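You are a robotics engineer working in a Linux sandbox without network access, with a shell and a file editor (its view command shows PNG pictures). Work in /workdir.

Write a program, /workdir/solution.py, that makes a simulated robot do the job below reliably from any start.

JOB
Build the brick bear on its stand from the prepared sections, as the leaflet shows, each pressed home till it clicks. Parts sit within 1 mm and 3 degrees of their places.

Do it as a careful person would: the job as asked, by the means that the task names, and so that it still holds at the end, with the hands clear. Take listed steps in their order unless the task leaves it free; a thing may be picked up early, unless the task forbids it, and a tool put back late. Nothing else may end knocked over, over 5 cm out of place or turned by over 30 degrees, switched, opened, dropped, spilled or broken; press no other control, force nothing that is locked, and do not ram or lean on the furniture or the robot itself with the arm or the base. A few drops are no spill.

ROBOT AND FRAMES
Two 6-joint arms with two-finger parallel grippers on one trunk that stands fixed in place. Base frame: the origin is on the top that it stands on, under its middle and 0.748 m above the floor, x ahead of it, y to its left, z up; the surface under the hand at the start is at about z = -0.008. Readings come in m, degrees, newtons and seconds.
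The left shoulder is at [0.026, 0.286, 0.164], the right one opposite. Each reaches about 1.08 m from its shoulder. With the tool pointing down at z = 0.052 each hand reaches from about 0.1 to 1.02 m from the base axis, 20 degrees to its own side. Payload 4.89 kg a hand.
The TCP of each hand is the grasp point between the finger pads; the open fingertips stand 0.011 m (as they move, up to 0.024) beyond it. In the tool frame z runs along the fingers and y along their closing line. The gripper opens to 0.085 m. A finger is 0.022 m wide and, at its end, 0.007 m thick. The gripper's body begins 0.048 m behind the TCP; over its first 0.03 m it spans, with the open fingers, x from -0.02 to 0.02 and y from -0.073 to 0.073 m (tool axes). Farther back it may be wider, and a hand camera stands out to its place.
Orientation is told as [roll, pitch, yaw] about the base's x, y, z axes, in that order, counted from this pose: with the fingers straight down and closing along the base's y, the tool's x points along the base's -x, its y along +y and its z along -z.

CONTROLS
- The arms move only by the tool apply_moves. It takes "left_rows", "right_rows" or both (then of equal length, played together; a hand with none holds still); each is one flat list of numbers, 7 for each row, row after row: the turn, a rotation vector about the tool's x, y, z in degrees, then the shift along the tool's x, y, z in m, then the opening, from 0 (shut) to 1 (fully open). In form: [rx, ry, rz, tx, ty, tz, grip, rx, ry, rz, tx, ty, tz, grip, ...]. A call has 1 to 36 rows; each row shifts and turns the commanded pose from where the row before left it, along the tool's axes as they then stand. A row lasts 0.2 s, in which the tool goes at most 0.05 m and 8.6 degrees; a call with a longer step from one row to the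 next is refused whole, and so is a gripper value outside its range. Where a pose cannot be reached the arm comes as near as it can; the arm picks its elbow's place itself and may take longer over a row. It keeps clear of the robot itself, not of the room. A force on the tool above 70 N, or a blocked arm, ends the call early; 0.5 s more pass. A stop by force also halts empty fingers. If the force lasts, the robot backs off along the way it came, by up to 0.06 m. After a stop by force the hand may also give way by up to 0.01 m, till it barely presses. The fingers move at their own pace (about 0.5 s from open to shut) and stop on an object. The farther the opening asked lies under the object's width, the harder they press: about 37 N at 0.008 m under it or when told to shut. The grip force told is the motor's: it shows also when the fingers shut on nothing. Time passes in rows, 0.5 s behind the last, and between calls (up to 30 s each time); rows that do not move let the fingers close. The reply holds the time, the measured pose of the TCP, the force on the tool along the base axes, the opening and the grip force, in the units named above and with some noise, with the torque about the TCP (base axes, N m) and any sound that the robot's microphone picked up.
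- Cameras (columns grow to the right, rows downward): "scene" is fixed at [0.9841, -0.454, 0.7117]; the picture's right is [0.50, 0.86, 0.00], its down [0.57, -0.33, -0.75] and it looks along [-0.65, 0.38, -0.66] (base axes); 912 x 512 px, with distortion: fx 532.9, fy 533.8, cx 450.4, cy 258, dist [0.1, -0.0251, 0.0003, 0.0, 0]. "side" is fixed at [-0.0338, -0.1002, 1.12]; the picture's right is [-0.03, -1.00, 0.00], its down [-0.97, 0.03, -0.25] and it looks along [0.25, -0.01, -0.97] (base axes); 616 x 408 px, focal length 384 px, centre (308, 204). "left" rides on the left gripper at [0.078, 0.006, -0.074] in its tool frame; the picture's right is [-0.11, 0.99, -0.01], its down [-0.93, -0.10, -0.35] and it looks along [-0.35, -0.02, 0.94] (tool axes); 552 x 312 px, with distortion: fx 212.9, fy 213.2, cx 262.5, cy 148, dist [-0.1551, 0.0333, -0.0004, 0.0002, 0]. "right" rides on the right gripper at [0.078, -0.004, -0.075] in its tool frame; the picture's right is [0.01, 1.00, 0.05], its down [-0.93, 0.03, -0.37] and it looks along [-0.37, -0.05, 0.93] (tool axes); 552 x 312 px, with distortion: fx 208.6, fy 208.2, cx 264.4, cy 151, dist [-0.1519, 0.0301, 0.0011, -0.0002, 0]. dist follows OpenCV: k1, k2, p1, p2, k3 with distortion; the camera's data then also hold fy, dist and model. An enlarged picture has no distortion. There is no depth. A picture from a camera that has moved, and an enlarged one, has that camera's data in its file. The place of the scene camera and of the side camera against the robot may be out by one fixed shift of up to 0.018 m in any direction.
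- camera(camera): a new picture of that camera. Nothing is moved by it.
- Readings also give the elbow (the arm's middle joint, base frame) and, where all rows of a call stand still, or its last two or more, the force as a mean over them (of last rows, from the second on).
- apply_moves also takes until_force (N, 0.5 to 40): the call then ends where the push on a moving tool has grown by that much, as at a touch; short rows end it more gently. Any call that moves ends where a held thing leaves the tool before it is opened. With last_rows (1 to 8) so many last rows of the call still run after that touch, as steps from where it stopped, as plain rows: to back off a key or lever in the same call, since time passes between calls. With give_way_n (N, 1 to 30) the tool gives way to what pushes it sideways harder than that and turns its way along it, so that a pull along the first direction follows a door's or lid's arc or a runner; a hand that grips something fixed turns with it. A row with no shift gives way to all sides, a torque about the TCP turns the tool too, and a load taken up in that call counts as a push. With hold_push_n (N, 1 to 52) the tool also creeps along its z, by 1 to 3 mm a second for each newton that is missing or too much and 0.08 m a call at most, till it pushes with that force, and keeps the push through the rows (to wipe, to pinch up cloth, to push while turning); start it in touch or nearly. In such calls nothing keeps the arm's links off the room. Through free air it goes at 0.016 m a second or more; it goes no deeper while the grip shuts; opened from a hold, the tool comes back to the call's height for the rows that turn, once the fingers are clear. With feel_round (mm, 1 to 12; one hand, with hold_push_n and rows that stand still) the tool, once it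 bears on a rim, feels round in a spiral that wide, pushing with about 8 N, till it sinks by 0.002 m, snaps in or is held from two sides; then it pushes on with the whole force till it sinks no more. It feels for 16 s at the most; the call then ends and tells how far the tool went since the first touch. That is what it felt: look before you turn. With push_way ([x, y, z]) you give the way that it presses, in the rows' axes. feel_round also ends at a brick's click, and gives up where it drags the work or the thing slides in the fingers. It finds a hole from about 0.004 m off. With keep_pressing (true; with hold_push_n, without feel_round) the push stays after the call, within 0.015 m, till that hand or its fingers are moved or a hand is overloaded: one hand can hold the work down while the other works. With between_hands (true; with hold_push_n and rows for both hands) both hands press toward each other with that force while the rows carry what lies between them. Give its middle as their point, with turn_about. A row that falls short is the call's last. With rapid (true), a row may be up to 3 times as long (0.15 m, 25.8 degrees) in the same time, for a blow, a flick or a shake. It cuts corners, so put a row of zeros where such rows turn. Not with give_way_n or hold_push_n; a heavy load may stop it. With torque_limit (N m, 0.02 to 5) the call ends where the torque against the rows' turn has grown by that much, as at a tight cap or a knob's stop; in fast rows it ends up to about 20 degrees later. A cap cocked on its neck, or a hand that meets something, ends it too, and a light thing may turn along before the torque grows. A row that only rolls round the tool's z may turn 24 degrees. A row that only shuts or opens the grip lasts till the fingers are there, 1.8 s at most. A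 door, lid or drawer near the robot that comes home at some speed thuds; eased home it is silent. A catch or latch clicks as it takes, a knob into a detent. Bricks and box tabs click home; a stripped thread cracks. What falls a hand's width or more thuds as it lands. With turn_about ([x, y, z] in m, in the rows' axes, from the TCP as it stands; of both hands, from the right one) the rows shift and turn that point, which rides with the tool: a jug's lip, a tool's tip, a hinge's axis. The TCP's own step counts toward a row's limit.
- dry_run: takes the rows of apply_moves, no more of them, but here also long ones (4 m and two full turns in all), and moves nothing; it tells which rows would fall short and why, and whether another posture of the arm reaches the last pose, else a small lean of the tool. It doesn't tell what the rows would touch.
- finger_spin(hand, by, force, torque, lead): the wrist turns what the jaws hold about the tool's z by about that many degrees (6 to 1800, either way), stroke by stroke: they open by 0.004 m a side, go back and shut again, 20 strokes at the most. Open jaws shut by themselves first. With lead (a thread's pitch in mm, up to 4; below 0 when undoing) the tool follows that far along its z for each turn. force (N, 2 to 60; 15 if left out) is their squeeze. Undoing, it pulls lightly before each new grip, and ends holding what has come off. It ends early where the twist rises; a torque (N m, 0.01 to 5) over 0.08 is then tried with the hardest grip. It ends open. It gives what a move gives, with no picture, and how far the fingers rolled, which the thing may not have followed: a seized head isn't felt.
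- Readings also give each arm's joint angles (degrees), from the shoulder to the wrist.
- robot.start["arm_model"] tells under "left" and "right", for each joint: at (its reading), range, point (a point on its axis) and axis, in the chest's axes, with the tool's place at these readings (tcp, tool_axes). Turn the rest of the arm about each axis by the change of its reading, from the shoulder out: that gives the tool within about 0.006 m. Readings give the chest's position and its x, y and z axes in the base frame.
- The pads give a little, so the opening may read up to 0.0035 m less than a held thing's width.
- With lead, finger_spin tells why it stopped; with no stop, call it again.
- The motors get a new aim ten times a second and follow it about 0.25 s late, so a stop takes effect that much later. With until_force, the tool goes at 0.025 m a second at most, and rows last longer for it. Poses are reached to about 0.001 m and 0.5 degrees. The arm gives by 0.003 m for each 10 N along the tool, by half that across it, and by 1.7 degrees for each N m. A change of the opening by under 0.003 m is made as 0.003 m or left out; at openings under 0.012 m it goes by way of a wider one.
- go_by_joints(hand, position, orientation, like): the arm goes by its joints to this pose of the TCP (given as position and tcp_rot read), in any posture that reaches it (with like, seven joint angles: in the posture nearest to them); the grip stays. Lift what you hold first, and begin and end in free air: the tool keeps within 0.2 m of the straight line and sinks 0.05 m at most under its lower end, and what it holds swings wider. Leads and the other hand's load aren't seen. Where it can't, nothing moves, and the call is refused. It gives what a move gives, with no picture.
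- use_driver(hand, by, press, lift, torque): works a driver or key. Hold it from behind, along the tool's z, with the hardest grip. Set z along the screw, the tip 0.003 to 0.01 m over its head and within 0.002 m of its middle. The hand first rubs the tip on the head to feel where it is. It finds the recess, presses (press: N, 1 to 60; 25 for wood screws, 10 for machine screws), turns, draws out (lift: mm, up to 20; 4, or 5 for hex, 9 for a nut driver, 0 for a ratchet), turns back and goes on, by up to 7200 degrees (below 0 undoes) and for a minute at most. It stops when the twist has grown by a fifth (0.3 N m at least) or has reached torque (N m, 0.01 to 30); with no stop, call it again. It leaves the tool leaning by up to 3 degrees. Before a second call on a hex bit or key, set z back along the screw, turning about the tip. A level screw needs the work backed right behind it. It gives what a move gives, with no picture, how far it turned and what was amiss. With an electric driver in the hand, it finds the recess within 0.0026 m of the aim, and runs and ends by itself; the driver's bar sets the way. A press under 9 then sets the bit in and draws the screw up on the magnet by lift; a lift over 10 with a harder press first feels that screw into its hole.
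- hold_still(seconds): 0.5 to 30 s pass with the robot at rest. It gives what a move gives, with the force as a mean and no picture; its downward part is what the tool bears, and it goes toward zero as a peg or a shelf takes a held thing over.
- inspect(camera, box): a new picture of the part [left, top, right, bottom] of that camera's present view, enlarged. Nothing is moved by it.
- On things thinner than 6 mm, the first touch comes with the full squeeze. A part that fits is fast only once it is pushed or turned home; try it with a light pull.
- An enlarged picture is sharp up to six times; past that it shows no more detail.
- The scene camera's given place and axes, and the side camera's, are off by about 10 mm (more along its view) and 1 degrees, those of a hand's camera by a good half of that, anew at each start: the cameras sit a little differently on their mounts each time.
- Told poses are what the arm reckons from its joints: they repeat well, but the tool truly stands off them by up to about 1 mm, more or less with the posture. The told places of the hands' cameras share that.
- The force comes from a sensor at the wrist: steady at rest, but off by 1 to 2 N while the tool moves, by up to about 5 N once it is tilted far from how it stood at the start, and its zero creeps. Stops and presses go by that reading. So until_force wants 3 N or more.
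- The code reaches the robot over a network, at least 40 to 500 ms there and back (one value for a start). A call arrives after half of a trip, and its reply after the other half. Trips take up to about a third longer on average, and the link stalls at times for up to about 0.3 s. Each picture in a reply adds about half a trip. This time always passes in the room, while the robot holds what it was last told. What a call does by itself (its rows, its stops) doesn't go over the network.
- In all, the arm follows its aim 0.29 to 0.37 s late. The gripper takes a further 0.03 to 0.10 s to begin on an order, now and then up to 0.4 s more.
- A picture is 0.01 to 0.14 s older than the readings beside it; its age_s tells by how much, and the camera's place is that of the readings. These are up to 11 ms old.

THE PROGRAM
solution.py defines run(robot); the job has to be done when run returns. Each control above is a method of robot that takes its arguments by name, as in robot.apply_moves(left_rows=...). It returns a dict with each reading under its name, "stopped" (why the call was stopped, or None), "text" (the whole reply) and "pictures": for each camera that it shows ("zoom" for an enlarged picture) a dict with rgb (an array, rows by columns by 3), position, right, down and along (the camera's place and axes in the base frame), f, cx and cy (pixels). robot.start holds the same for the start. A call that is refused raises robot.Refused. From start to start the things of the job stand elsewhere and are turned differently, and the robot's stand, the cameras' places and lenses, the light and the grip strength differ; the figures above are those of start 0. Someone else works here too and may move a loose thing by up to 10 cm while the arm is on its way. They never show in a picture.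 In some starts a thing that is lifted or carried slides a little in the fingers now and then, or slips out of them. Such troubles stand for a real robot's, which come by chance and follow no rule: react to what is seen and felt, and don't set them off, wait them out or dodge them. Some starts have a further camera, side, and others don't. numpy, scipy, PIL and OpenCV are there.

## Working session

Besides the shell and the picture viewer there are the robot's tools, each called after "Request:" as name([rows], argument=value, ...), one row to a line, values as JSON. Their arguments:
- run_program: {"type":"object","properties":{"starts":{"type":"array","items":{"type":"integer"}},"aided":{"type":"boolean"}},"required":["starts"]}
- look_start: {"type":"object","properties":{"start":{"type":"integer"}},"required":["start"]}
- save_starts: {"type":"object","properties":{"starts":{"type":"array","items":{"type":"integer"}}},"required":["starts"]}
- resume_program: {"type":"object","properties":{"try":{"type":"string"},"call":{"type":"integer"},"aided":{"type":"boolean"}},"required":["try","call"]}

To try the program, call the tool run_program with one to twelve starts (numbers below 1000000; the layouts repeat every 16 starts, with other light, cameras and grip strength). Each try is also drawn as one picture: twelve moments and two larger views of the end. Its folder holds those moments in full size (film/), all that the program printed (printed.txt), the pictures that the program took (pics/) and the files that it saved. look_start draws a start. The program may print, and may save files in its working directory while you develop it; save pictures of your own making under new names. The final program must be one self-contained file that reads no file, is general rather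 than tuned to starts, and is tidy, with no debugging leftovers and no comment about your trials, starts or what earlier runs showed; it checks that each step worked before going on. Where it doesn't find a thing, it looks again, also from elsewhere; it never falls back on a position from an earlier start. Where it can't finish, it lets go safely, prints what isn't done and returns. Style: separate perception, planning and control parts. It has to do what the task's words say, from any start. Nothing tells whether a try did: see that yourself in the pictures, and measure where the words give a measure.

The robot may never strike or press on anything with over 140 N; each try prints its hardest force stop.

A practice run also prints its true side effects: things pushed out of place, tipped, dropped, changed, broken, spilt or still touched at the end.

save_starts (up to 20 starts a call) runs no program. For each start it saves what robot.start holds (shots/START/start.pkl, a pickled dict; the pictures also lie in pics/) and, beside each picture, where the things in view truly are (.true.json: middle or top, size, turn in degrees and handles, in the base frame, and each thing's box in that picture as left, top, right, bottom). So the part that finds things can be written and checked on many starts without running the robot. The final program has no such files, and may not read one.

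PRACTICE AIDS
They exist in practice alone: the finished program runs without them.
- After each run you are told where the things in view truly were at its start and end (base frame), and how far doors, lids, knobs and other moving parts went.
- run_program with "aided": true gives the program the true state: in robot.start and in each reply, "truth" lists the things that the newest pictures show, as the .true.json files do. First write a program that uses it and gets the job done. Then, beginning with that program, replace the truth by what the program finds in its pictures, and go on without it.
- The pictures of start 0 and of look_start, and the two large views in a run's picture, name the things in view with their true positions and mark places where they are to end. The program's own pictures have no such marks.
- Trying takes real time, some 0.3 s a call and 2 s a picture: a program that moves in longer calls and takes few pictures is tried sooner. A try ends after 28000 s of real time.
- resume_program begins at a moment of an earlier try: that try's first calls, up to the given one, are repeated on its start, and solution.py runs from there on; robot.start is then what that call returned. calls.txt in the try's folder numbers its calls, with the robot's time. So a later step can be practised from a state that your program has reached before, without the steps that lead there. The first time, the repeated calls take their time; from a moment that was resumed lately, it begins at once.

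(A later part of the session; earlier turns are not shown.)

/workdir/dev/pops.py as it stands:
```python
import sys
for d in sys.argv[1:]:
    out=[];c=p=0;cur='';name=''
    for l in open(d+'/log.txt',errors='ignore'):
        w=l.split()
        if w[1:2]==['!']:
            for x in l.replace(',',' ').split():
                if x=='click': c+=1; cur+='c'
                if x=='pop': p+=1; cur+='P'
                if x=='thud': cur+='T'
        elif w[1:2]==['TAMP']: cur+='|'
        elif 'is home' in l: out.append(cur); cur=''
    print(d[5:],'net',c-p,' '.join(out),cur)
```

Request:
run_program(starts=[42003,52003,53011,54008,55019,56013,57023,58000,59009,60002,61012,62010])

```text
start 42003: the program ran to its end; ended at 2102 s after 1162 calls; force stops 0; side effects: none; picture: runs/041_start42003/film.png
truly, at the start (base frame, m): weighted stand middle [0.191, -0.125, 0.0], turned 169.0 degrees; brick bear boot middle [0.172, -0.21, 0.004], turned 83.0 degrees; brick bear boot middle [0.392, -0.057, 0.004], turned 53.0 degrees; brick bear leg middle [0.386, -0.204, 0.001], turned 23.0 degrees; brick bear leg middle [0.277, 0.052, 0.001], turned 12.0 degrees; brick bear hip piece middle [0.182, -0.393, 0.001], turned -173.0 degrees; brick bear chest piece middle [0.25, 0.34, 0.004], turned -100.0 degrees; brick bear scarf middle [0.436, 0.284, -0.002], turned 6.0 degrees; brick bear arm middle [0.435, -0.018, 0.01], turned 91.0 degrees; brick bear arm middle [0.369, 0.01, 0.01], turned 7.0 degrees; brick bear head middle [0.468, 0.162, 0.014], turned -71.0 degrees; brick bear ear middle [0.143, -0.3, 0.0], turned -156.0 degrees; brick bear ear middle [0.329, -0.113, 0.0], turned 111.0 degrees; brick bear hat middle [0.214, 0.034,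 0.004], turned -64.0 degrees; leaflet middle [0.64, -0.125, 0.119], turned -91.0 degrees
truly, at the end (base frame, m): weighted stand middle [0.191, -0.125, 0.0], turned 169.0 degrees; brick bear boot middle [0.169, -0.113, 0.02], turned 169.0 degrees; brick bear boot middle [0.216, -0.122, 0.02], turned 169.0 degrees; brick bear leg middle [0.168, -0.121, 0.043], turned 79.0 degrees; brick bear leg middle [0.215, -0.13, 0.043], turned 79.0 degrees; brick bear hip piece middle [0.191, -0.125, 0.062], turned 169.0 degrees; brick bear chest piece middle [0.191, -0.125, 0.085], turned 169.0 degrees; brick bear scarf middle [0.192, -0.121, 0.104], turned 169.0 degrees; brick bear arm middle [0.152, -0.118, 0.116], turned 169.0 degrees; brick bear arm middle [0.23, -0.133, 0.116], turned -11.0 degrees; brick bear head middle [0.192, -0.122, 0.133], turned 169.0 degrees; brick bear ear middle [0.164, -0.12, 0.164], turned -11.0 degrees; brick bear ear middle [0.219, -0.131, 0.164], turned 170.0 degrees; brick bear hat middle [0.191, -0.126, 0.167], turned 169.0 degrees
Setback: the hip piece is not where it was.
Setback: the hip piece slid in the fingers.
Setback: the left arm was stopped: stopped in row 5 (left hand): the held thing left the t
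Setback: the left arm was stopped: stopped in row 6 (left hand): the held thing left the t
The bear is built.

start 52003: the program ran to its end; ended at 1521 s after 965 calls; force stops 0; side effects: none; picture: runs/041_start52003/film.png
truly, at the start (base frame, m): weighted stand middle [0.191, -0.125, 0.0], turned 169.0 degrees; brick bear boot middle [0.172, -0.21, 0.004], turned 83.0 degrees; brick bear boot middle [0.392, -0.057, 0.004], turned 53.0 degrees; brick bear leg middle [0.386, -0.204, 0.001], turned 23.0 degrees; brick bear leg middle [0.277, 0.052, 0.001], turned 12.0 degrees; brick bear hip piece middle [0.182, -0.393, 0.001], turned -173.0 degrees; brick bear chest piece middle [0.25, 0.34, 0.004], turned -100.0 degrees; brick bear scarf middle [0.436, 0.284, -0.002], turned 6.0 degrees; brick bear arm middle [0.435, -0.018, 0.01], turned 91.0 degrees; brick bear arm middle [0.369, 0.01, 0.01], turned 7.0 degrees; brick bear head middle [0.468, 0.162, 0.014], turned -71.0 degrees; brick bear ear middle [0.143, -0.3, 0.0], turned -156.0 degrees; brick bear ear middle [0.329, -0.113, 0.0], turned 111.0 degrees; brick bear hat middle [0.214, 0.034, 0.004], turned -64.0 degrees; leaflet middle [0.64, -0.125, 0.119], turned -91.0 degrees
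truly, at the end (base frame, m): weighted stand middle [0.19, -0.125, 0.0], turned 169.0 degrees; brick bear boot middle [0.168, -0.112, 0.02], turned 169.0 degrees; brick bear boot middle [0.215, -0.122, 0.02], turned 169.0 degrees; brick bear leg middle [0.167, -0.12, 0.043], turned 79.0 degrees; brick bear leg middle [0.214, -0.129, 0.043], turned 79.0 degrees; brick bear hip piece middle [0.19, -0.125, 0.062], turned 169.0 degrees; brick bear chest piece middle [0.19, -0.125, 0.084], turned 169.0 degrees; brick bear scarf middle [0.191, -0.121, 0.104], turned 169.0 degrees; brick bear arm middle [0.151, -0.117, 0.116], turned 169.0 degrees; brick bear arm middle [0.229, -0.133, 0.116], turned -11.0 degrees; brick bear head middle [0.191, -0.121, 0.133], turned 169.0 degrees; brick bear ear middle [0.163, -0.12, 0.164], turned -11.0 degrees; brick bear ear middle [0.218, -0.131, 0.164], turned 169.0 degrees; brick bear hat middle [0.19, -0.125, 0.167], turned 169.0 degrees
The bear is built.

start 53011: the program ran to its end; ended at 1720 s after 1012 calls; force stops 0; side effects: none; picture: runs/041_start53011/film.png
truly, at the start (base frame, m): weighted stand middle [0.191, -0.125, 0.0], turned 169.0 degrees; brick bear boot middle [0.172, -0.21, 0.004], turned 83.0 degrees; brick bear boot middle [0.392, -0.057, 0.004], turned 53.0 degrees; brick bear leg middle [0.386, -0.204, 0.001], turned 23.0 degrees; brick bear leg middle [0.277, 0.052, 0.001], turned 12.0 degrees; brick bear hip piece middle [0.182, -0.393, 0.001], turned -173.0 degrees; brick bear chest piece middle [0.25, 0.34, 0.004], turned -100.0 degrees; brick bear scarf middle [0.436, 0.284, -0.002], turned 6.0 degrees; brick bear arm middle [0.435, -0.018, 0.01], turned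 91.0 degrees; brick bear arm middle [0.369, 0.01, 0.01], turned 7.0 degrees; brick bear head middle [0.468, 0.162, 0.014], turned -71.0 degrees; brick bear ear middle [0.143, -0.3, 0.0], turned -156.0 degrees; brick bear ear middle [0.329, -0.113, 0.0], turned 111.0 degrees; brick bear hat middle [0.214, 0.034, 0.004], turned -64.0 degrees; leaflet middle [0.64, -0.125, 0.119], turned -91.0 degrees
truly, at the end (base frame, m): weighted stand middle [0.191, -0.125, 0.0], turned 169.0 degrees; brick bear boot middle [0.169, -0.112, 0.02], turned 169.0 degrees; brick bear boot middle [0.216, -0.122, 0.02], turned 169.0 degrees; brick bear leg middle [0.167, -0.12, 0.043], turned 79.0 degrees; brick bear leg middle [0.215, -0.129, 0.043], turned 79.0 degrees; brick bear hip piece middle [0.191, -0.125, 0.062], turned 169.0 degrees; brick bear chest piece middle [0.191, -0.125, 0.084], turned 169.0 degrees; brick bear scarf middle [0.192, -0.121, 0.104], turned 169.0 degrees; brick bear arm middle [0.152, -0.117, 0.116], turned 169.0 degrees; brick bear arm middle [0.23, -0.132, 0.116], turned -11.0 degrees; brick bear head middle [0.192, -0.121, 0.132], turned 169.0 degrees; brick bear ear middle [0.164, -0.119, 0.164], turned -11.0 degrees; brick bear ear middle [0.218, -0.13, 0.164], turned 169.0 degrees; brick bear hat middle [0.191, -0.124, 0.167], turned -11.0 degrees
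Setback: the hip piece is not where it was.
Setback: the head slid in the fingers.
The bear is built.

start 54008: the program ran to its end; ended at 1765 s after 950 calls; force stops 0; side effects: none; picture: runs/041_start54008/film.png
truly, at the start (base frame, m): weighted stand middle [0.183, -0.139, 0.0], turned 130.0 degrees; brick bear boot middle [0.525, 0.272, 0.005], turned 91.0 degrees; brick bear boot middle [0.342, -0.198, 0.005], turned 27.0 degrees; brick bear leg middle [0.298, 0.232, 0.002], turned 3.0 degrees; brick bear leg middle [0.378, 0.058, 0.002], turned 39.0 degrees; brick bear hip piece middle [0.485, -0.214, 0.002], turned -80.0 degrees; brick bear chest piece middle [0.264, 0.053, 0.005], turned -158.0 degrees; brick bear scarf middle [0.113, -0.289, -0.002], turned -57.0 degrees; brick bear arm middle [0.299, -0.139, 0.01], turned 20.0 degrees; brick bear arm middle [0.17, -0.023, 0.01], turned -34.0 degrees; brick bear head middle [0.357, 0.15, 0.014], turned 95.0 degrees; brick bear ear middle [0.323, -0.361, 0.001], turned 65.0 degrees; brick bear ear middle [0.377, -0.136, 0.001], turned 67.0 degrees; brick bear hat middle [0.458, -0.329, 0.004], turned 146.0 degrees; leaflet middle [0.678, -0.116, 0.131], turned -89.0 degrees
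truly, at the end (base frame, m): weighted stand middle [0.183, -0.139, 0.0], turned 130.0 degrees; brick bear boot middle [0.204, -0.153, 0.021], turned 130.0 degrees; brick bear boot middle [0.174, -0.116, 0.021], turned 130.0 degrees; brick bear leg middle [0.168, -0.121, 0.043], turned -140.0 degrees; brick bear leg middle [0.198, -0.158, 0.043], turned 40.0 degrees; brick bear hip piece middle [0.183, -0.139, 0.063], turned 130.0 degrees; brick bear chest piece middle [0.183, -0.139, 0.085], turned 129.0 degrees; brick bear scarf middle [0.186, -0.137, 0.104], turned 129.0 degrees; brick bear arm middle [0.157, -0.109, 0.116], turned 129.0 degrees; brick bear arm middle [0.208, -0.171, 0.116], turned -50.0 degrees; brick bear head middle [0.186, -0.137, 0.133], turned 129.0 degrees; brick bear ear middle [0.2, -0.162, 0.164], turned -50.0 degrees; brick bear ear middle [0.165, -0.118, 0.164], turned 129.0 degrees; brick bear hat middle [0.182, -0.14, 0.167], turned 39.0 degrees
Setback: the leg slid in the fingers.
Setback: the hip piece slid in the fingers.
The bear is built.

start 55019: the program ran to its end; ended at 1756 s after 1159 calls; force stops 0; side effects: none; picture: runs/041_start55019/film.png
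truly, at the start (base frame, m): weighted stand middle [0.123, 0.242, 0.005], turned 162.0 degrees; brick bear boot middle [0.331, 0.077, 0.01], turned 33.0 degrees; brick bear boot middle [0.394, -0.325, 0.01], turned 31.0 degrees; brick bear leg middle [0.231, -0.011, 0.007], turned -119.0 degrees; brick bear leg middle [0.383, -0.2, 0.007], turned 101.0 degrees; brick bear hip piece middle [0.431, -0.042, 0.007], turned 79.0 degrees; brick bear chest piece middle [0.439, 0.232, 0.01], turned 2.0 degrees; brick bear scarf middle [0.3, -0.104, 0.004], turned 56.0 degrees; brick bear arm middle [0.307, -0.018, 0.016], turned 158.0 degrees; brick bear arm middle [0.243, 0.38, 0.016], turned -13.0 degrees; brick bear head middle [0.288, 0.176, 0.02], turned -14.0 degrees; brick bear ear middle [0.382, 0.308, 0.006], turned 3.0 degrees; brick bear ear middle [0.13, 0.109, 0.006], turned -163.0 degrees; brick bear hat middle [0.223, -0.132, 0.009], turned -89.0 degrees; leaflet middle [0.618, 0.068, 0.129], turned -86.0 degrees
truly, at the end (base frame, m): weighted stand middle [0.123, 0.242, 0.005], turned 162.0 degrees; brick bear boot middle [0.149, 0.242, 0.026], turned 162.0 degrees; brick bear boot middle [0.103, 0.257, 0.026], turned 162.0 degrees; brick bear leg middle [0.146, 0.234, 0.049], turned 72.0 degrees; brick bear leg middle [0.1, 0.249, 0.049], turned 162.0 degrees; brick bear hip piece middle [0.123, 0.242, 0.068], turned 162.0 degrees; brick bear chest piece middle [0.123, 0.242, 0.09], turned 162.0 degrees; brick bear scarf middle [0.124, 0.245, 0.109], turned 162.0 degrees; brick bear arm middle [0.085, 0.254, 0.121], turned 162.0 degrees; brick bear arm middle [0.161, 0.229, 0.121], turned -18.0 degrees; brick bear head middle [0.124, 0.245,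 0.138], turned 162.0 degrees; brick bear ear middle [0.097, 0.25, 0.169], turned -18.0 degrees; brick bear ear middle [0.15, 0.233, 0.169], turned 162.0 degrees; brick bear hat middle [0.123, 0.242, 0.173], turned -108.0 degrees
Setback: the right arm was stopped: stopped in row 12 (right hand): the held thing left th
Setback: the leg slid in the fingers.
Setback: the hip piece is not where it was.
Setback: the right arm was stopped: stopped in row 5 (right hand): the held thing left the
Setback: the right arm was stopped: stopped in row 9 (right hand): the held thing left the
The bear is built.

start 56013: the program ran to its end; ended at 1785 s after 980 calls; force stops 0; side effects: none; picture: runs/041_start56013/film.png
truly, at the start (base frame, m): weighted stand middle [0.388, -0.263, 0.006], turned -163.0 degrees; brick bear boot middle [0.242, 0.037, 0.011], turned -98.0 degrees; brick bear boot middle [0.395, 0.177, 0.011], turned 37.0 degrees; brick bear leg middle [0.037, -0.251, 0.008], turned 26.0 degrees; brick bear leg middle [0.226, -0.146, 0.008], turned -25.0 degrees; brick bear hip piece middle [0.393, 0.263, 0.008], turned -94.0 degrees; brick bear chest piece middle [0.398, -0.058, 0.011], turned 121.0 degrees; brick bear scarf middle [0.318, 0.01, 0.005], turned 125.0 degrees; brick bear arm middle [0.253, -0.396, 0.017], turned 77.0 degrees; brick bear arm middle [0.21, -0.043, 0.017], turned 120.0 degrees; brick bear head middle [0.039, 0.129, 0.021], turned 28.0 degrees; brick bear ear middle [0.152, 0.152, 0.007], turned 9.0 degrees; brick bear ear middle [0.291, 0.31, 0.007], turned 108.0 degrees; brick bear hat middle [0.215, 0.219, 0.01], turned 2.0 degrees; leaflet middle [0.569, 0.088, 0.121], turned -84.0 degrees
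truly, at the end (base frame, m): weighted stand middle [0.387, -0.263, 0.006], turned -163.0 degrees; brick bear boot middle [0.408, -0.249, 0.027], turned -163.0 degrees; brick bear boot middle [0.362, -0.263, 0.027], turned -163.0 degrees; brick bear leg middle [0.41, -0.257, 0.049], turned -73.0 degrees; brick bear leg middle [0.365, -0.27, 0.049], turned -73.0 degrees; brick bear hip piece middle [0.388, -0.264, 0.069], turned -163.0 degrees; brick bear chest piece middle [0.388, -0.264, 0.091], turned -163.0 degrees; brick bear scarf middle [0.386, -0.26, 0.11], turned -163.0 degrees; brick bear arm middle [0.426, -0.252, 0.122], turned 17.0 degrees; brick bear arm middle [0.349, -0.275, 0.122], turned -163.0 degrees; brick bear head middle [0.387, -0.26, 0.139], turned -163.0 degrees; brick bear ear middle [0.415, -0.256, 0.17], turned 17.0 degrees; brick bear ear middle [0.361, -0.272, 0.17], turned 17.0 degrees; brick bear hat middle [0.388, -0.264, 0.173], turned 17.0 degrees
Setback: the head is not where it was.
Setback: the hat slid in the fingers.
Setback: the right arm was stopped: stopped in row 5 (right hand): the held thing left the
The bear is built.

start 57023: the program ran to its end; ended at 1608 s after 982 calls; force stops 0; side effects: none; picture: runs/041_start57023/film.png
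truly, at the start (base frame, m): weighted stand middle [0.315, -0.236, 0.008], turned 89.0 degrees; brick bear boot middle [0.386, 0.27, 0.013], turned 13.0 degrees; brick bear boot middle [0.3, -0.073, 0.013], turned 164.0 degrees; brick bear leg middle [0.32, 0.109, 0.01], turned -71.0 degrees; brick bear leg middle [0.268, 0.018, 0.01], turned 153.0 degrees; brick bear hip piece middle [0.183, 0.049, 0.01], turned -75.0 degrees; brick bear chest piece middle [0.458, 0.135, 0.013], turned -22.0 degrees; brick bear scarf middle [0.234, -0.444, 0.006], turned 28.0 degrees; brick bear arm middle [0.232, 0.3, 0.018], turned -19.0 degrees; brick bear arm middle [0.31, 0.35, 0.018], turned 68.0 degrees; brick bear head middle [0.398, -0.023, 0.022], turned -48.0 degrees; brick bear ear middle [0.127, -0.243, 0.009], turned 65.0 degrees; brick bear ear middle [0.169, -0.209, 0.009], turned -141.0 degrees; brick bear hat middle [0.444, -0.216, 0.012], turned -19.0 degrees; leaflet middle [0.598, -0.124, 0.128], turned -90.0 degrees
truly, at the end (base frame, m): weighted stand middle [0.315, -0.236, 0.008], turned 89.0 degrees; brick bear boot middle [0.323, -0.212, 0.029], turned 89.0 degrees; brick bear boot middle [0.323, -0.26, 0.029], turned 89.0 degrees; brick bear leg middle [0.315, -0.212, 0.051], turned 89.0 degrees; brick bear leg middle [0.315, -0.26, 0.051], turned 89.0 degrees; brick bear hip piece middle [0.315, -0.236, 0.07], turned 89.0 degrees; brick bear chest piece middle [0.315, -0.236, 0.093], turned 89.0 degrees; brick bear scarf middle [0.319, -0.236, 0.112], turned 89.0 degrees; brick bear arm middle [0.314, -0.276, 0.124], turned -91.0 degrees; brick bear arm middle [0.315, -0.196, 0.124], turned 89.0 degrees; brick bear head middle [0.319, -0.236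, 0.141], turned 89.0 degrees; brick bear ear middle [0.315, -0.208, 0.172], turned -91.0 degrees; brick bear ear middle [0.315, -0.264, 0.172], turned -91.0 degrees; brick bear hat middle [0.315, -0.236, 0.175], turned -1.0 degrees
Setback: the hip piece slid in the fingers.
Setback: the arm slid in the fingers.
The bear is built.

start 58000: the program ran to its end; ended at 1678 s after 1052 calls; force stops 0; side effects: none; picture: runs/041_start58000/film.png
truly, at the start (base frame, m): weighted stand middle [0.253, -0.107, 0.001], turned -91.0 degrees; brick bear boot middle [0.292, -0.001, 0.005], turned 31.0 degrees; brick bear boot middle [0.141, 0.273, 0.005], turned -129.0 degrees; brick bear leg middle [0.099, -0.002, 0.002], turned -150.0 degrees; brick bear leg middle [0.256, -0.298, 0.002], turned -48.0 degrees; brick bear hip piece middle [0.52, -0.386, 0.002], turned 130.0 degrees; brick bear chest piece middle [0.425, 0.262, 0.005], turned -111.0 degrees; brick bear scarf middle [0.186, -0.328, -0.001], turned -162.0 degrees; brick bear arm middle [0.156, -0.191, 0.011], turned -95.0 degrees; brick bear arm middle [0.412, -0.174, 0.011], turned -149.0 degrees; brick bear head middle [0.406, 0.061, 0.015], turned -105.0 degrees; brick bear ear middle [0.244, 0.053, 0.001], turned 119.0 degrees; brick bear ear middle [0.285, -0.238, 0.001], turned -129.0 degrees; brick bear hat middle [0.072, -0.263, 0.005], turned -34.0 degrees; leaflet middle [0.574, -0.025, 0.118], turned -92.0 degrees
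truly, at the end (base frame, m): weighted stand middle [0.253, -0.107, 0.001], turned -91.0 degrees; brick bear boot middle [0.245, -0.083, 0.021], turned -91.0 degrees; brick bear boot middle [0.244, -0.131, 0.021], turned -91.0 degrees; brick bear leg middle [0.252, -0.131, 0.044], turned -1.0 degrees; brick bear leg middle [0.253, -0.083, 0.044], turned 89.0 degrees; brick bear hip piece middle [0.253, -0.107, 0.063], turned -91.0 degrees; brick bear chest piece middle [0.252, -0.107, 0.085], turned -91.0 degrees; brick bear scarf middle [0.248, -0.107, 0.105], turned -91.0 degrees; brick bear arm middle [0.252, -0.147, 0.117], turned -91.0 degrees; brick bear arm middle [0.253, -0.067, 0.117], turned 89.0 degrees; brick bear head middle [0.248, -0.107, 0.133], turned -91.0 degrees; brick bear ear middle [0.253, -0.079, 0.165], turned 89.0 degrees; brick bear ear middle [0.252, -0.135, 0.165], turned -91.0 degrees; brick bear hat middle [0.252, -0.107, 0.168], turned -1.0 degrees
Setback: the fingers did not close well on the leg.
Setback: the leg is not where it was.
Setback: the chest piece slid in the fingers.
Setback: the head slid in the fingers.
The bear is built.

start 59009: the program ran to its end; ended at 1726 s after 1142 calls; force stops 0; side effects: none; picture: runs/041_start59009/film.png
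truly, at the start (base frame, m): weighted stand middle [0.325, -0.065, 0.006], turned 173.0 degrees; brick bear boot middle [0.239, 0.37, 0.011], turned 47.0 degrees; brick bear boot middle [0.418, -0.179, 0.011], turned 16.0 degrees; brick bear leg middle [0.336, -0.188, 0.008], turned -116.0 degrees; brick bear leg middle [0.373, -0.393, 0.008], turned 119.0 degrees; brick bear hip piece middle [0.239, 0.12, 0.008], turned -153.0 degrees; brick bear chest piece middle [0.373, 0.27, 0.011], turned 109.0 degrees; brick bear scarf middle [0.229, -0.189, 0.004], turned 98.0 degrees; brick bear arm middle [0.424, 0.046, 0.016], turned -54.0 degrees; brick bear arm middle [0.31, 0.254, 0.016], turned -148.0 degrees; brick bear head middle [0.168, -0.04, 0.02], turned 54.0 degrees; brick bear ear middle [0.564, 0.261, 0.007], turned 174.0 degrees; brick bear ear middle [0.356, -0.281, 0.007], turned 137.0 degrees; brick bear hat middle [0.424, 0.143, 0.01], turned -30.0 degrees; leaflet middle [0.604, -0.033, 0.132], turned -93.0 degrees
truly, at the end (base frame, m): weighted stand middle [0.42, -0.065, 0.006], turned 172.0 degrees; brick bear boot middle [0.444, -0.06, 0.027], turned 172.0 degrees; brick bear boot middle [0.397, -0.053, 0.027], turned 172.0 degrees; brick bear leg middle [0.443, -0.068, 0.049], turned -98.0 degrees; brick bear leg middle [0.396, -0.061, 0.049], turned 172.0 degrees; brick bear hip piece middle [0.42, -0.065, 0.068], turned 172.0 degrees; brick bear chest piece middle [0.42, -0.065, 0.091], turned 172.0 degrees; brick bear scarf middle [0.42, -0.061, 0.11], turned 172.0 degrees; brick bear arm middle [0.459, -0.07, 0.122], turned -8.0 degrees; brick bear arm middle [0.38, -0.059, 0.122], turned 172.0 degrees; brick bear head middle [0.42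, -0.061, 0.139], turned 172.0 degrees; brick bear ear middle [0.392, -0.061, 0.17], turned -8.0 degrees; brick bear ear middle [0.447, -0.069, 0.17], turned -8.0 degrees; brick bear hat middle [0.419, -0.065, 0.173], turned -8.0 degrees
The bear is built.

start 60002: the program ran to its end; ended at 1614 s after 924 calls; force stops 0; side effects: none; picture: runs/041_start60002/film.png
truly, at the start (base frame, m): weighted stand middle [0.246, 0.157, 0.009], turned 17.0 degrees; brick bear boot middle [0.303, -0.381, 0.014], turned 30.0 degrees; brick bear boot middle [0.444, -0.275, 0.014], turned -145.0 degrees; brick bear leg middle [0.395, 0.356, 0.01], turned 127.0 degrees; brick bear leg middle [0.48, 0.199, 0.01], turned 88.0 degrees; brick bear hip piece middle [0.466, 0.125, 0.01], turned 146.0 degrees; brick bear chest piece middle [0.389, -0.12, 0.014], turned 153.0 degrees; brick bear scarf middle [0.342, -0.277, 0.007], turned 156.0 degrees; brick bear arm middle [0.28, 0.033, 0.019], turned -125.0 degrees; brick bear arm middle [0.476, 0.262, 0.019], turned -39.0 degrees; brick bear head middle [0.406, -0.017, 0.023], turned -89.0 degrees; brick bear ear middle [0.397, 0.186, 0.01], turned -20.0 degrees; brick bear ear middle [0.248, -0.04, 0.01], turned 92.0 degrees; brick bear hat middle [0.337, 0.277, 0.013], turned -29.0 degrees; leaflet middle [0.66, -0.031, 0.124], turned -85.0 degrees
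truly, at the end (base frame, m): weighted stand middle [0.246, 0.157, 0.009], turned 17.0 degrees; brick bear boot middle [0.226, 0.142, 0.03], turned 17.0 degrees; brick bear boot middle [0.272, 0.157, 0.03], turned 17.0 degrees; brick bear leg middle [0.224, 0.15, 0.052], turned 17.0 degrees; brick bear leg middle [0.269, 0.164, 0.052], turned -163.0 degrees; brick bear hip piece middle [0.246, 0.157, 0.071], turned 17.0 degrees; brick bear chest piece middle [0.246, 0.158, 0.094], turned 17.0 degrees; brick bear scarf middle [0.248, 0.154, 0.113], turned 17.0 degrees; brick bear arm middle [0.208, 0.146, 0.125], turned -163.0 degrees; brick bear arm middle [0.284, 0.17, 0.125], turned 17.0 degrees; brick bear head middle [0.247, 0.154, 0.142], turned 17.0 degrees; brick bear ear middle [0.273, 0.166, 0.173], turned 17.0 degrees; brick bear ear middle [0.219, 0.15, 0.173], turned 18.0 degrees; brick bear hat middle [0.246, 0.158, 0.176], turned 17.0 degrees
The bear is built.

start 61012: the program ran to its end; ended at 1895 s after 1132 calls; force stops 0; side effects: none; picture: runs/041_start61012/film.png
truly, at the start (base frame, m): weighted stand middle [0.398, -0.3, 0.0], turned -174.0 degrees; brick bear boot middle [0.377, 0.142, 0.005], turned -12.0 degrees; brick bear boot middle [0.164, -0.043, 0.005], turned -134.0 degrees; brick bear leg middle [0.21, -0.223, 0.001], turned 79.0 degrees; brick bear leg middle [0.213, -0.084, 0.001], turned -163.0 degrees; brick bear hip piece middle [0.292, -0.104, 0.001], turned -40.0 degrees; brick bear chest piece middle [0.354, 0.019, 0.005], turned 14.0 degrees; brick bear scarf middle [0.277, -0.414, -0.002], turned 19.0 degrees; brick bear arm middle [0.243, 0.027, 0.01], turned 76.0 degrees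; brick bear arm middle [0.405, 0.252, 0.01], turned -115.0 degrees; brick bear head middle [0.252, 0.192, 0.014], turned -26.0 degrees; brick bear ear middle [0.124, 0.292, 0.001], turned -168.0 degrees; brick bear ear middle [0.285, 0.349, 0.001], turned 54.0 degrees; brick bear hat middle [0.485, -0.025, 0.004], turned 66.0 degrees; leaflet middle [0.623, -0.036, 0.129], turned -89.0 degrees
truly, at the end (base frame, m): weighted stand middle [0.398, -0.3, 0.0], turned -174.0 degrees; brick bear boot middle [0.373, -0.294, 0.021], turned -174.0 degrees; brick bear boot middle [0.421, -0.289, 0.021], turned -174.0 degrees; brick bear leg middle [0.422, -0.297, 0.043], turned 6.0 degrees; brick bear leg middle [0.374, -0.302, 0.043], turned -174.0 degrees; brick bear hip piece middle [0.398, -0.3, 0.062], turned -174.0 degrees; brick bear chest piece middle [0.398, -0.3, 0.085], turned -174.0 degrees; brick bear scarf middle [0.398, -0.296, 0.104], turned -174.0 degrees; brick bear arm middle [0.438, -0.296, 0.116], turned 6.0 degrees; brick bear arm middle [0.358, -0.305, 0.116], turned -174.0 degrees; brick bear head middle [0.398, -0.296, 0.133], turned -174.0 degrees; brick bear ear middle [0.37, -0.304, 0.164], turned 6.0 degrees; brick bear ear middle [0.426, -0.297, 0.164], turned 6.0 degrees; brick bear hat middle [0.398, -0.3, 0.167], turned 96.0 degrees
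Setback: the boot slid in the fingers.
Setback: the fingers did not close well on the leg.
Setback: the leg is not where it was.
Setback: the hip piece slid in the fingers.
Setback: the right arm was stopped: stopped in row 5 (right hand): the held thing left the
Setback: the left arm was stopped: stopped in row 5 (left hand): the held thing left the t
The bear is built.

start 62010: the program ran to its end; ended at 1477 s after 932 calls; force stops 0; side effects: none; picture: runs/041_start62010/film.png
truly, at the start (base frame, m): weighted stand middle [0.35, 0.216, 0.004], turned -159.0 degrees; brick bear boot middle [0.411, 0.041, 0.008], turned 174.0 degrees; brick bear boot middle [0.25, 0.463, 0.008], turned -176.0 degrees; brick bear leg middle [0.327, -0.004, 0.005], turned 0.0 degrees; brick bear leg middle [0.244, 0.166, 0.005], turned 169.0 degrees; brick bear hip piece middle [0.201, 0.038, 0.005], turned -77.0 degrees; brick bear chest piece middle [0.395, -0.084, 0.008], turned -93.0 degrees; brick bear scarf middle [0.437, -0.197, 0.002], turned -172.0 degrees; brick bear arm middle [0.323, 0.357, 0.014], turned 161.0 degrees; brick bear arm middle [0.277, 0.057, 0.014], turned -144.0 degrees; brick bear head middle [0.074, 0.154, 0.018], turned -37.0 degrees; brick bear ear middle [0.317, 0.111, 0.004], turned 90.0 degrees; brick bear ear middle [0.345, -0.278, 0.004], turned -124.0 degrees; brick bear hat middle [0.465, 0.151, 0.008], turned -174.0 degrees; leaflet middle [0.632, 0.109, 0.129], turned -96.0 degrees
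truly, at the end (base frame, m): weighted stand middle [0.349, 0.217, 0.004], turned -159.0 degrees; brick bear boot middle [0.369, 0.233, 0.024], turned -159.0 degrees; brick bear boot middle [0.324, 0.216, 0.024], turned -159.0 degrees; brick bear leg middle [0.372, 0.225, 0.047], turned 21.0 degrees; brick bear leg middle [0.327, 0.209, 0.047], turned 21.0 degrees; brick bear hip piece middle [0.349, 0.217, 0.066], turned -159.0 degrees; brick bear chest piece middle [0.349, 0.217, 0.088], turned -159.0 degrees; brick bear scarf middle [0.348, 0.221, 0.108], turned -159.0 degrees; brick bear arm middle [0.312, 0.203, 0.12], turned -160.0 degrees; brick bear arm middle [0.387, 0.231, 0.12], turned 21.0 degrees; brick bear head middle [0.348, 0.221, 0.136], turned -159.0 degrees; brick bear ear middle [0.376, 0.227, 0.168], turned 21.0 degrees; brick bear ear middle [0.323, 0.207, 0.168], turned -160.0 degrees; brick bear hat middle [0.349, 0.217, 0.171], turned -159.0 degrees
Setback: the scarf is not where it was.
The bear is built.
```

```bash
cd /workdir; mkdir -p bak/src041; cp src/*.py bak/src041/; python3 dev/pops.py runs/041*; for s in 42003 53011; do echo == $s; grep -a -A22 "PICK right hip" runs/041_start$s/log.txt | cut -c1-125 | head -50; done; grep -ac "confirm None" runs/041*/log.txt
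```

```text
041_start42003 net 13 c| c| c| c| c| c| Tc| c| c| c| c| c| |c 
041_start52003 net 13 c| c| c| c| c| c| |c c| c| c| c| c| c| 
041_start53011 net 13 c| c| c| c| c| c| c| c| c| c| c| c| c| 
041_start54008 net 13 c| c| c| c| c| c| c| c| c| c| c| |c c| 
041_start55019 net 13 c| c| c|P |cc| Pc|c c| |c c| c| c| c| Tc| c| 
041_start56013 net 13 c| c| c| c| c| c| c| c| c| c| c| c| c| 
041_start57023 net 13 cP|cPc c| c| c| c| c| c| c| c| |c c| c| c| 
041_start58000 net 13 c| c| c| c| c| c| c| c| c| c| c| c| c| 
041_start59009 net 13 c| c| c| c| c| c| c| c| c| c| c| c| c| 
041_start60002 net 13 c| c| c| c| cP|c c| c| c| c| c| c| c| c| 
041_start61012 net 13 c| cP|c c| c| c| c| c| c| c| c| c| c| c| 
041_start62010 net 13 c| c| c| c| c| c| c| c| c| c| c| c| c| 
== 42003
== 53011
186 PICK right hip piece ([182.1, -393.4, -8.9], -173.3, 0.0) roll 22 lean 35 0
207 id 30 [183.0, -393.0] 1 0 None
207 confirm None
212 id 31 [180.0, -396.0] 1 0 None
212 confirm None
219 id 32 [172.0, -392.0] 1 0 None
219 confirm None
229 id 33 [173.0, -398.0] 1 0 None
229 confirm None
234 SCAN ('right', ([371.5, -352.0, 279.7], 69.6, 179.8))
234 spots 34 3
234 id 35 [145.0, -346.0] 10 1 None
234 spots 36 3
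234 id 36 [295.0, -383.0] 10 1 ('hip piece', ([262.6, -398.0, -9.1], -172.8, 0.0), '0.60 2.25')
234 spots 37 1
234 id 37 [-65.0, -240.0] 10 0 None
234 spots 38 1
234 ## Setback: the hip piece is not where it was.
245 park right
252 part ear ([143.4, -300.0, -8.9], 23.9, 0.0) AWKWARD
252 part chest piece ([251.5, 339.3, -8.9], -100.2, 0.0) AWKWARD
252 part hip piece ([262.6, -398.0, -9.1], -172.8, 0.0) AWKWARD
252 dry l 25 row 24: the arm would meet the robot's body; short b
runs/041_start42003/log.txt:1
runs/041_start52003/log.txt:0
runs/041_start53011/log.txt:4
runs/041_start54008/log.txt:0
runs/041_start55019/log.txt:7
runs/041_start56013/log.txt:1
runs/041_start57023/log.txt:0
runs/041_start58000/log.txt:4
runs/041_start59009/log.txt:5
runs/041_start60002/log.txt:0
runs/041_start61012/log.txt:4
runs/041_start62010/log.txt:4
```

```bash
cd /workdir; grep -a -B6 -A16 "confirm None" runs/041_start42003/log.txt | cut -c1-125; echo; grep -a -B3 -A3 "confirm None" runs/041_start55019/log.txt | cut -c1-125; echo; grep -a -B2 -A3 "confirm None" runs/041_start59009/log.txt | cut -c1-125;  grep -ah "id .* 1 [01] ('hip\|confirm ((" runs/0{35,39,41}*/log.txt | grep -o "'0\.[0-9]* -\?[0-9.]*'" | sort | tr '\n' ' '
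```

```text
336 inhand 31 [-0.21 0.33 -0.07 -0. -0.01 -0.21]
336 putplan (([239.7, 139.3, 22.6], 90.0), 0, 0)
350 ! left row 16 the force on the tool cha None [-0.4 0.1 0.7] [239.6, 138.8, 22.8]
354 PUT left ([239.9, 139.4, -9.2], -90.2, 0.0)
354 PICK left hip piece ([179.8, -394.8, -9.2], -173.2, 0.0) roll 65 lean 35 0
361 id 32 [180.0, -395.0] 1 0 None
361 confirm None
361 ## Setback: the hip piece is not where it was.
380 park left
403 part chest piece ([360.3, 100.5, -9.2], -179.6, 0.0)
403 part ear ([239.9, 139.4, -9.2], -90.2, 0.0)
403 STEP first boot
403 PICK left boot ([385.2, -52.3, -9.2], 53.0, 0.0) roll -85 lean 0 2
420 id 33 [387.0, -63.0] 1 0 ('boot', ([386.1, -52.6, -9.6], 52.9, 0.0), '0.80 2.78')
437 inhand 34 [-0.1 -0.47 -0.07 0.01 0.02 -0.12]
440 bear [-0.22 -0.15 0.11 0.02 0. 0.02] 0.90
444 inhand 35 [-0.02 -0.01 -0.03 0. -0. -0.02]
447 hover [-0.33 -0.73 8.1 ] [-0.02 -0.27 0. ] [-0.03 0.1 0.07]
450 hover [0.55 0.46 2.9 ] [-0.12 0.23 0.01] [-0.07 -0.13 0.12]
452 hover [0.55 0.46 2.9 ] [-0.12 0.23 0.01] [ 0.01 -0.16 0.18]
454 push [0.85 0.52 1.8 ] [-0.22 0.23 0.01] [-0.32 -0.04 -0.16]
456 push [0.83 0.62 1.8 ] [-0.22 0.23 0.01] [-0.4 -0.04 -0.22]
458 push [0.61 0.68 1.2 ] [-0.12 0.13 -0.09] [-0.22 -0.48 2.32]

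74 id 16 [436.0, -44.0] 1 0 ('hip piece', ([430.1, -49.1, -11.7], 79.7, 0.2), '0.79 1.28')
79 id 17 [422.0, -51.0] 1 0 ('hip piece', ([425.3, -36.3, -11.5], 79.8, 0.9), '0.71 1.70')
85 id 18 [433.0, -39.0] 1 0 None
85 confirm None
91 id 19 [429.0, -31.0] 1 0 None
91 confirm None
96 id 20 [444.0, 219.0] 1 0 ('chest piece', ([443.3, 224.3, -13.5], 2.0, 0.3), '0.90 3.11')
99 id 21 [446.0, 233.0] 1 0 ('chest piece', ([442.1, 224.8, -11.4], 2.2, 0.6), '0.76 2.52')
105 id 22 [435.0, 218.0] 1 0 ('chest piece', ([431.7, 233.3, -11.9], 2.2, 0.5), '0.84 3.02')
--
156 id 26 [120.0, 249.0] 1 0 ('bear', ([125.7, 245.8, -14.4], 162.5, 0.5), '0.89 2.93')
162 id 27 [131.0, 239.0] 1 0 ('bear', ([127.2, 236.1, -15.1], 162.6, 0.6), '0.95 2.97')
168 id 28 [126.0, 244.0] 1 0 None
168 confirm None
174 id 29 [121.0, 239.0] 1 0 ('bear', ([116.3, 241.3, -15.2], 162.8, 0.8), '0.90 3.02')
174 GAUGE [ 0.86 -3.26 -13.36 -0.83 -0.14 0.35] level -0.0032 [0.76 0.89 0.95 0.9 ] ('bear', np.float64(0.89), ([123.3, 241.8
176 park right
--
740 STEP hip piece
740 PICK right hip piece ([431.2, -41.6, -3.2], 79.5, 0.0) roll 49 lean 0 2
745 id 60 [433.0, -36.0] 1 0 None
745 confirm None
748 id 61 [432.0, -38.0] 1 0 None
748 confirm None
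753 id 62 [428.0, -43.0] 1 0 None
753 confirm None
763 id 63 [434.0, -44.0] 1 0 None
763 confirm None
766 SCAN ('right', ([431.4, -42.3, 279.9], 139.4, 179.8))
766 spots 64 2
766 id 65 [345.0, -580.0] 8 0 None

111 id 28 [315.0, -67.0] 1 0 ('bear', ([327.0, -54.3, 9.7], 172.5, 0.4), '0.87 2.72')
117 id 29 [331.0, -57.0] 1 0 None
117 confirm None
123 id 30 [325.0, -57.0] 1 0 None
123 confirm None
129 id 31 [237.0, 115.0] 1 0 ('hip piece', ([230.5, 112.4, 9.9], -153.1, 0.6), '0.74 1.44')
133 id 32 [235.0, 117.0] 1 0 ('hip piece', ([230.9, 112.6, 8.9], -153.2, 0.9), '0.81 2.25')
138 id 33 [230.0, 114.0] 1 0 ('hip piece', ([237.3, 131.2, 9.3], -153.1, 1.0), '0.71 2.61')
144 id 34 [243.0, 132.0] 1 0 None
144 confirm None
150 id 35 [236.0, 128.0] 1 0 ('hip piece', ([249.0, 116.6, 9.1], -153.0, 0.2), '0.66 2.05')
150 GAUGE [-4.8 3.79 14.44 -0.5 0.35 0.04] level -0.0024 [0.74 0.81 0.71 0.66] ('hip piece', np.float64(0.71), ([239.1, 120.5
151 park right
183 ! left row 20 the force on the tool cha None [0.3 0.1 0.8] [340.9, 79.6, 20.6]
188 id 36 [324.0, -69.0] 1 0 None
188 confirm None
192 id 37 [329.0, -65.0] 1 0 None
192 confirm None
199 id 38 [321.0, -66.0] 1 0 ('bear', ([401.6, -64.6, -12.0], 171.5, 0.1), '0.54 2.24')
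205 id 39 [404.0, -67.0] 1 0 ('bear', ([426.0, -74.5, -13.5], 171.4, 1.5), '0.78 2.75')
211 id 40 [422.0, -67.0] 1 0 ('bear', ([423.7, -55.7, -11.5], 171.4, 0.6), '0.70 2.96')
'0.51 2.63' '0.56 2.01' '0.62 0.80' '0.62 2.73' '0.63 1.28' '0.63 2.32' '0.63 2.79' '0.64 0.75' '0.64 0.83' '0.64 1.33' '0.64 1.73' '0.64 2.11' '0.64 2.42' '0.64 3.02' '0.65 2.97' '0.66 -0.33' '0.66 1.43' '0.66 2.05' '0.66 2.30' '0.66 2.55' '0.67 2.38' '0.68 1.24' '0.68 1.65' '0.68 1.87' '0.68 1.92' '0.68 2.04' '0.68 2.46' '0.68 2.69' '0.69 1.45' '0.69 2.12' '0.69 2.52' '0.69 2.78' '0.70 0.79' '0.70 2.05' '0.70 2.22' '0.70 2.42' '0.70 2.42' '0.70 2.63' '0.70 2.66' '0.70 2.70' '0.71 1.70' '0.71 2.32' '0.71 2.35' '0.71 2.41' '0.71 2.46' '0.71 2.51' '0.71 2.52' '0.71 2.55' '0.71 2.61' '0.71 2.64' '0.72 1.96' '0.72 1.99' '0.72 2.35' '0.72 2.74' '0.72 2.80' '0.73 0.60' '0.73 0.95' '0.73 1.26' '0.73 1.97' '0.73 2.37' '0.73 2.40' '0.73 2.68' '0.73 2.72' '0.74 1.40' '0.74 1.44' '0.74 1.48' '0.74 2.11' '0.74 2.21' '0.74 2.30' '0.74 2.40' '0.74 2.42' '0.74 2.76' '0.74 2.78' '0.75 2.37' '0.75 2.80' '0.76 1.38' '0.76 1.89' '0.76 1.96' '0.76 1.96' '0.76 2.05' '0.76 2.31' '0.76 2.75' '0.77 2.61' '0.77 3.04' '0.78 0.93' '0.78 1.05' '0.78 1.72' '0.79 1.28' '0.79 2.21' '0.80 0.66' '0.80 1.87' '0.80 2.51' '0.81 2.24' '0.81 2.25' '0.81 2.45' '0.84 0.33' '0.85 2.46' '0.87 0.00' '0.87 0.00' '0.88 0.00' '0.88 0.00' '0.88 2.07' 
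```

```bash
cd /workdir; cat dev/r.py; python3 dev/r.py 3 041_start55019:18 041_start55019:19 041_start55019:60 041_start59009:34 041_start42003:32 041_start55019:28 041_start59009:29 041_start59009:30 041_start53011:30; grep -n -A14 "^HIP" src/b_model.py; sed -n '/^class Shape/,/^STAND/p' src/b_model.py
```

```text
exec(open('/workdir/dev/lib.py').read())
ims=[]
for a in sys.argv[2:]:
    d,ii=a.split(':'); R=load_rec(d)
    for i in ii.split(','):
        im=rshow(R[int(i)]); cv2.putText(im,d+':'+i,(4,14),0,0.45,(0,255,0)); ims.append(im)
sheet(ims,int(sys.argv[1]),'/tmp/r.png')
161:HIP = Shape.of_bricks("hip piece", [rounded("b", 10, 6)] * 2 + [rounded("k", 10, 6, ".kkkookkk.")], back=3)
162-CHEST = Shape.of_bricks("chest piece", [rounded("r", 10, 6), rounded("r", 10, 6, ".rrrwwrrr.")] * 2, back=3)
163-SCARF = Shape.of_bricks("scarf", [rounded("g", 6, 6) + " ...gg.", rounded("g", 6, 6) + " ......"], back=3)
164-ARM = Shape.of_bricks("arm", ["rrrr rrrr"] * 2 + ["..rr ..rr"] * 2 + ["..ww ..ww", "..tt ..tt"], back=1)
165-HEAD = Shape.of_bricks("head", ["..tttt.. " + ".tttttt. " * 4 + "..tttt.. ........",
166-                                rounded("t", 8, 6, ".twwwwt.") + " ...ww...",
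167-                                rounded("t", 8, 6, ".twwwwt.") + " ...kk...",
168-                                rounded("t", 8, 6) + " ........",
169-                                rounded("t", 8, 6, ".tkttkt.") + " ........",
170-                                rounded("t", 8, 6) + " ........",
171-                                "........ " + rounded("t", 8, 4) + " ........ ........"], back=3)
172-EAR = Shape.of_bricks("ear", ["nnn nnn", "npn npn", "nnn nnn"], back=1, symmetry=2)
173-HAT = Shape.of_bricks("hat", ["wwww " * 4, "rrrr " * 4, rounded("r", 4, 4), ".... .ww. .ww. ...."],
174-                      back=2, symmetry=4)
175-
class Shape:
    """A solid of coloured cells. Its front faces -y and its origin lies in its underside."""

    def __init__(self, name, cells, lines, symmetry=1, bevel=0.15 * MM, studs=()):
        self.name, self.symmetry, self.sharp = name, symmetry, bevel < 0.25 * MM
        self.cells, self.lines, self.members = cells, lines, [(self, np.eye(4))]
        self.low = np.array([line[0] for line in lines])
        self.high = np.array([line[-1] for line in lines])
        self.middle = (self.low + self.high) / 2
        self.radius = np.linalg.norm(self.high - self.low) / 2
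        self.boxes = self._boxes()
        self.corners = np.unique(box_corners(self.boxes), axis=0)
        self.faces, self.face_normals, self.face_colours = map(np.array, zip(*self._faces(studs)))
        points, self.tangents, self.sides, self.convex = map(np.array, zip(*self._edges(), *self._stud_rims(studs)))
        outward = self.sides.sum(axis=1)
        self.points = points - outward * np.where(self.convex, bevel, 0.0)[:, None]
        self.probes = points + 0.2 * MM * outward

    @classmethod
    def of_bricks(cls, name, courses, back, symmetry=1):
        """Courses run from the bottom up and their rows from the back (at y = back studs) to the front."""
        cells = np.array([[[COLOURS.index(c) for c in row] for row in course.split()[::-1]]
                          for course in courses]).T
        nx, ny, nz = cells.shape
        lines = [(np.arange(nx + 1) - nx / 2) * PITCH, (np.arange(ny + 1) - ny + back) * PITCH,
                 np.arange(nz + 1) * COURSE]
        return cls(name, cells, lines, symmetry)

    @cached_property
    def skin(self):
        return box_surfaces(self.boxes, 2 * MM)

    @cached_property
    def levers(self):
        """Its corners, as seen from its centre of mass."""
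        cells = np.argwhere(self.cells)
        return self.corners - np.mean([self._node(index) for index in (*cells, *cells + 1)], axis=0)

    @cached_property
    def footings(self):
        """The directions, in its own axes, that can point down while it lies at rest."""
        normals = unit(np.unique(np.round(ConvexHull(self.corners).equations[:, :3], 4), axis=0))
        return np.array([normal for normal in normals if (self.levers @ normal).max() - 1e-6
                         < (unit(normal + 0.1 * NEIGHBOURS) @ self.levers.T).max(axis=1).min()])

    def footing_from(self, down):
        """The footing that it tips onto when it is let go with the given direction pointing down."""
        return self.footings[np.argmax(self.footings @ down / (self.footings @ self.levers.T).max(axis=1))]

    def spun(self, pose, rotation):
        """Its pose after a rotation about its middle, given in its own axes."""
        return pose @ frame(self.middle, rotation) @ frame(-self.middle)

    def settled(self, pose, level):
        """Its pose once it has tipped onto a footing on the table."""
        axes = pose[:3, :3]
        pose = self.spun(pose, axes.T @ tipping(axes @ self.footing_from(DOWN @ axes)) @ axes)
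        return raised(pose, level - transform(pose, self.corners)[:, 2].min())

    def _colour(self, index):
        inside = all(0 <= i < n for i, n in zip(index, self.cells.shape))
        return self.cells[tuple(index)] if inside else 0

    def _node(self, index):
        return np.array([line[i] for line, i in zip(self.lines, index)])

    def _boxes(self):
        left, boxes = self.cells > 0, []
        while left.any():
            low = np.argwhere(left)[0]
            high = low + 1
            for axis in (2, 1, 0):
                while high[axis] < left.shape[axis]:
                    high[axis] += 1
                    if not self.cells[tuple(map(slice, low, high))].all():
                        high[axis] -= 1
                        break
            left[tuple(map(slice, low, high))] = False
            boxes.append((self._node(low), self._node(high)))
        return np.array(boxes)

    def _faces(self, studs):
        step = np.eye(3, dtype=int)
        for index, axis, sign in itertools.product(np.argwhere(self.cells), range(3), (-1, 1)):
            if not self._colour(index + sign * step[axis]):
                base, u, v = index + (sign > 0) * step[axis], step[axis - 1], step[axis - 2]
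                yield [self._node(base + d) for d in (0, u, u + v, v)], sign * step[axis], self._colour(index)
        for stud in studs:
            square = np.array([(-1, -1, 0), (1, -1, 0), (1, 1, 0), (-1, 1, 0)]) * 0.9 * STUD_RADIUS
            yield stud + square, step[2], COLOURS.index("o")

    def _edges(self):
        """Points on every crease and colour border, with the two faces that meet there."""
        step = np.eye(3, dtype=int)
        for axis in range(3):
            u, v = step[axis - 1], step[axis - 2]
            ring = [0 * u, -u, -u - v, -v]
            for node in map(np.array, np.ndindex(*(self.cells.shape + u + v))):
                colours = [self._colour(node + d) for d in ring]
                faces = [(ring[j % 4] - ring[i], colours[i]) for i in range(4) for j in (i - 1, i + 1)
                         if colours[i] and not colours[j % 4]]
                if len(faces) != 2:
                    continue
                normals, face_colours = zip(*faces)
                if (normals[0] == normals[1]).all() and face_colours[0] == face_colours[1]:
                    continue
                a, b = self._node(node), self._node(node + step[axis])
                count = int(np.linalg.norm(b - a) / (2.6 * MM))
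                for k in range(count):
                    yield a + (b - a) * (k + 0.5) / count, step[axis], normals, np.count_nonzero(colours) == 1

    @staticmethod
    def _stud_rims(studs):
        for stud, angle in itertools.product(studs, range(0, 360, 45)):
            radial, tangent, up = turn("z", angle).T
            yield stud + STUD_RADIUS * radial, tangent, (up, up), False


class Assembly:
    """Shapes that are joined, each with its place. It can be looked for like a single shape."""
    name, symmetry = "bear", 1

    def __init__(self, members):
        self.members = members
        self.corners = np.vstack([transform(place, shape.corners) for shape, place in members])
        self.faces = np.vstack([transform(place, shape.faces) for shape, place in members])
        self.face_normals = np.vstack([shape.face_normals @ place[:3, :3].T for shape, place in members])
        self.face_colours = np.concatenate([shape.face_colours for shape, _ in members])
        self.boxes = np.vstack([np.sort(transform(place, shape.boxes), axis=1) for shape, place in members])
        self.low, self.high = self.corners.min(axis=0), self.corners.max(axis=0)
        self.middle = (self.low + self.high) / 2


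def rounded(colour, width, depth, front=None):
    """A course without its four corner cells, with a front row of its own if one is given."""
    end = "." + colour * (width - 2) + "."
    return " ".join([end] + [colour * width] * (depth - 2) + [front or end])


def make_stand():
    cells = np.full((3, 3, 1), COLOURS.index("w"))
    cells[1, 1, 0] = COLOURS.index("r")
    lines = [np.array(line) * MM for line in ((-64, -24, 24, 64), (-48, -46, -38, 48), (0, 16))]
    studs = [np.array((x, y, 16.8)) * MM for x in (-28, -20, 20, 28) for y in (-4, 4)]
    return Shape("stand", cells, lines, bevel=0.35 * MM, studs=studs)


STAND = make_stand()
```

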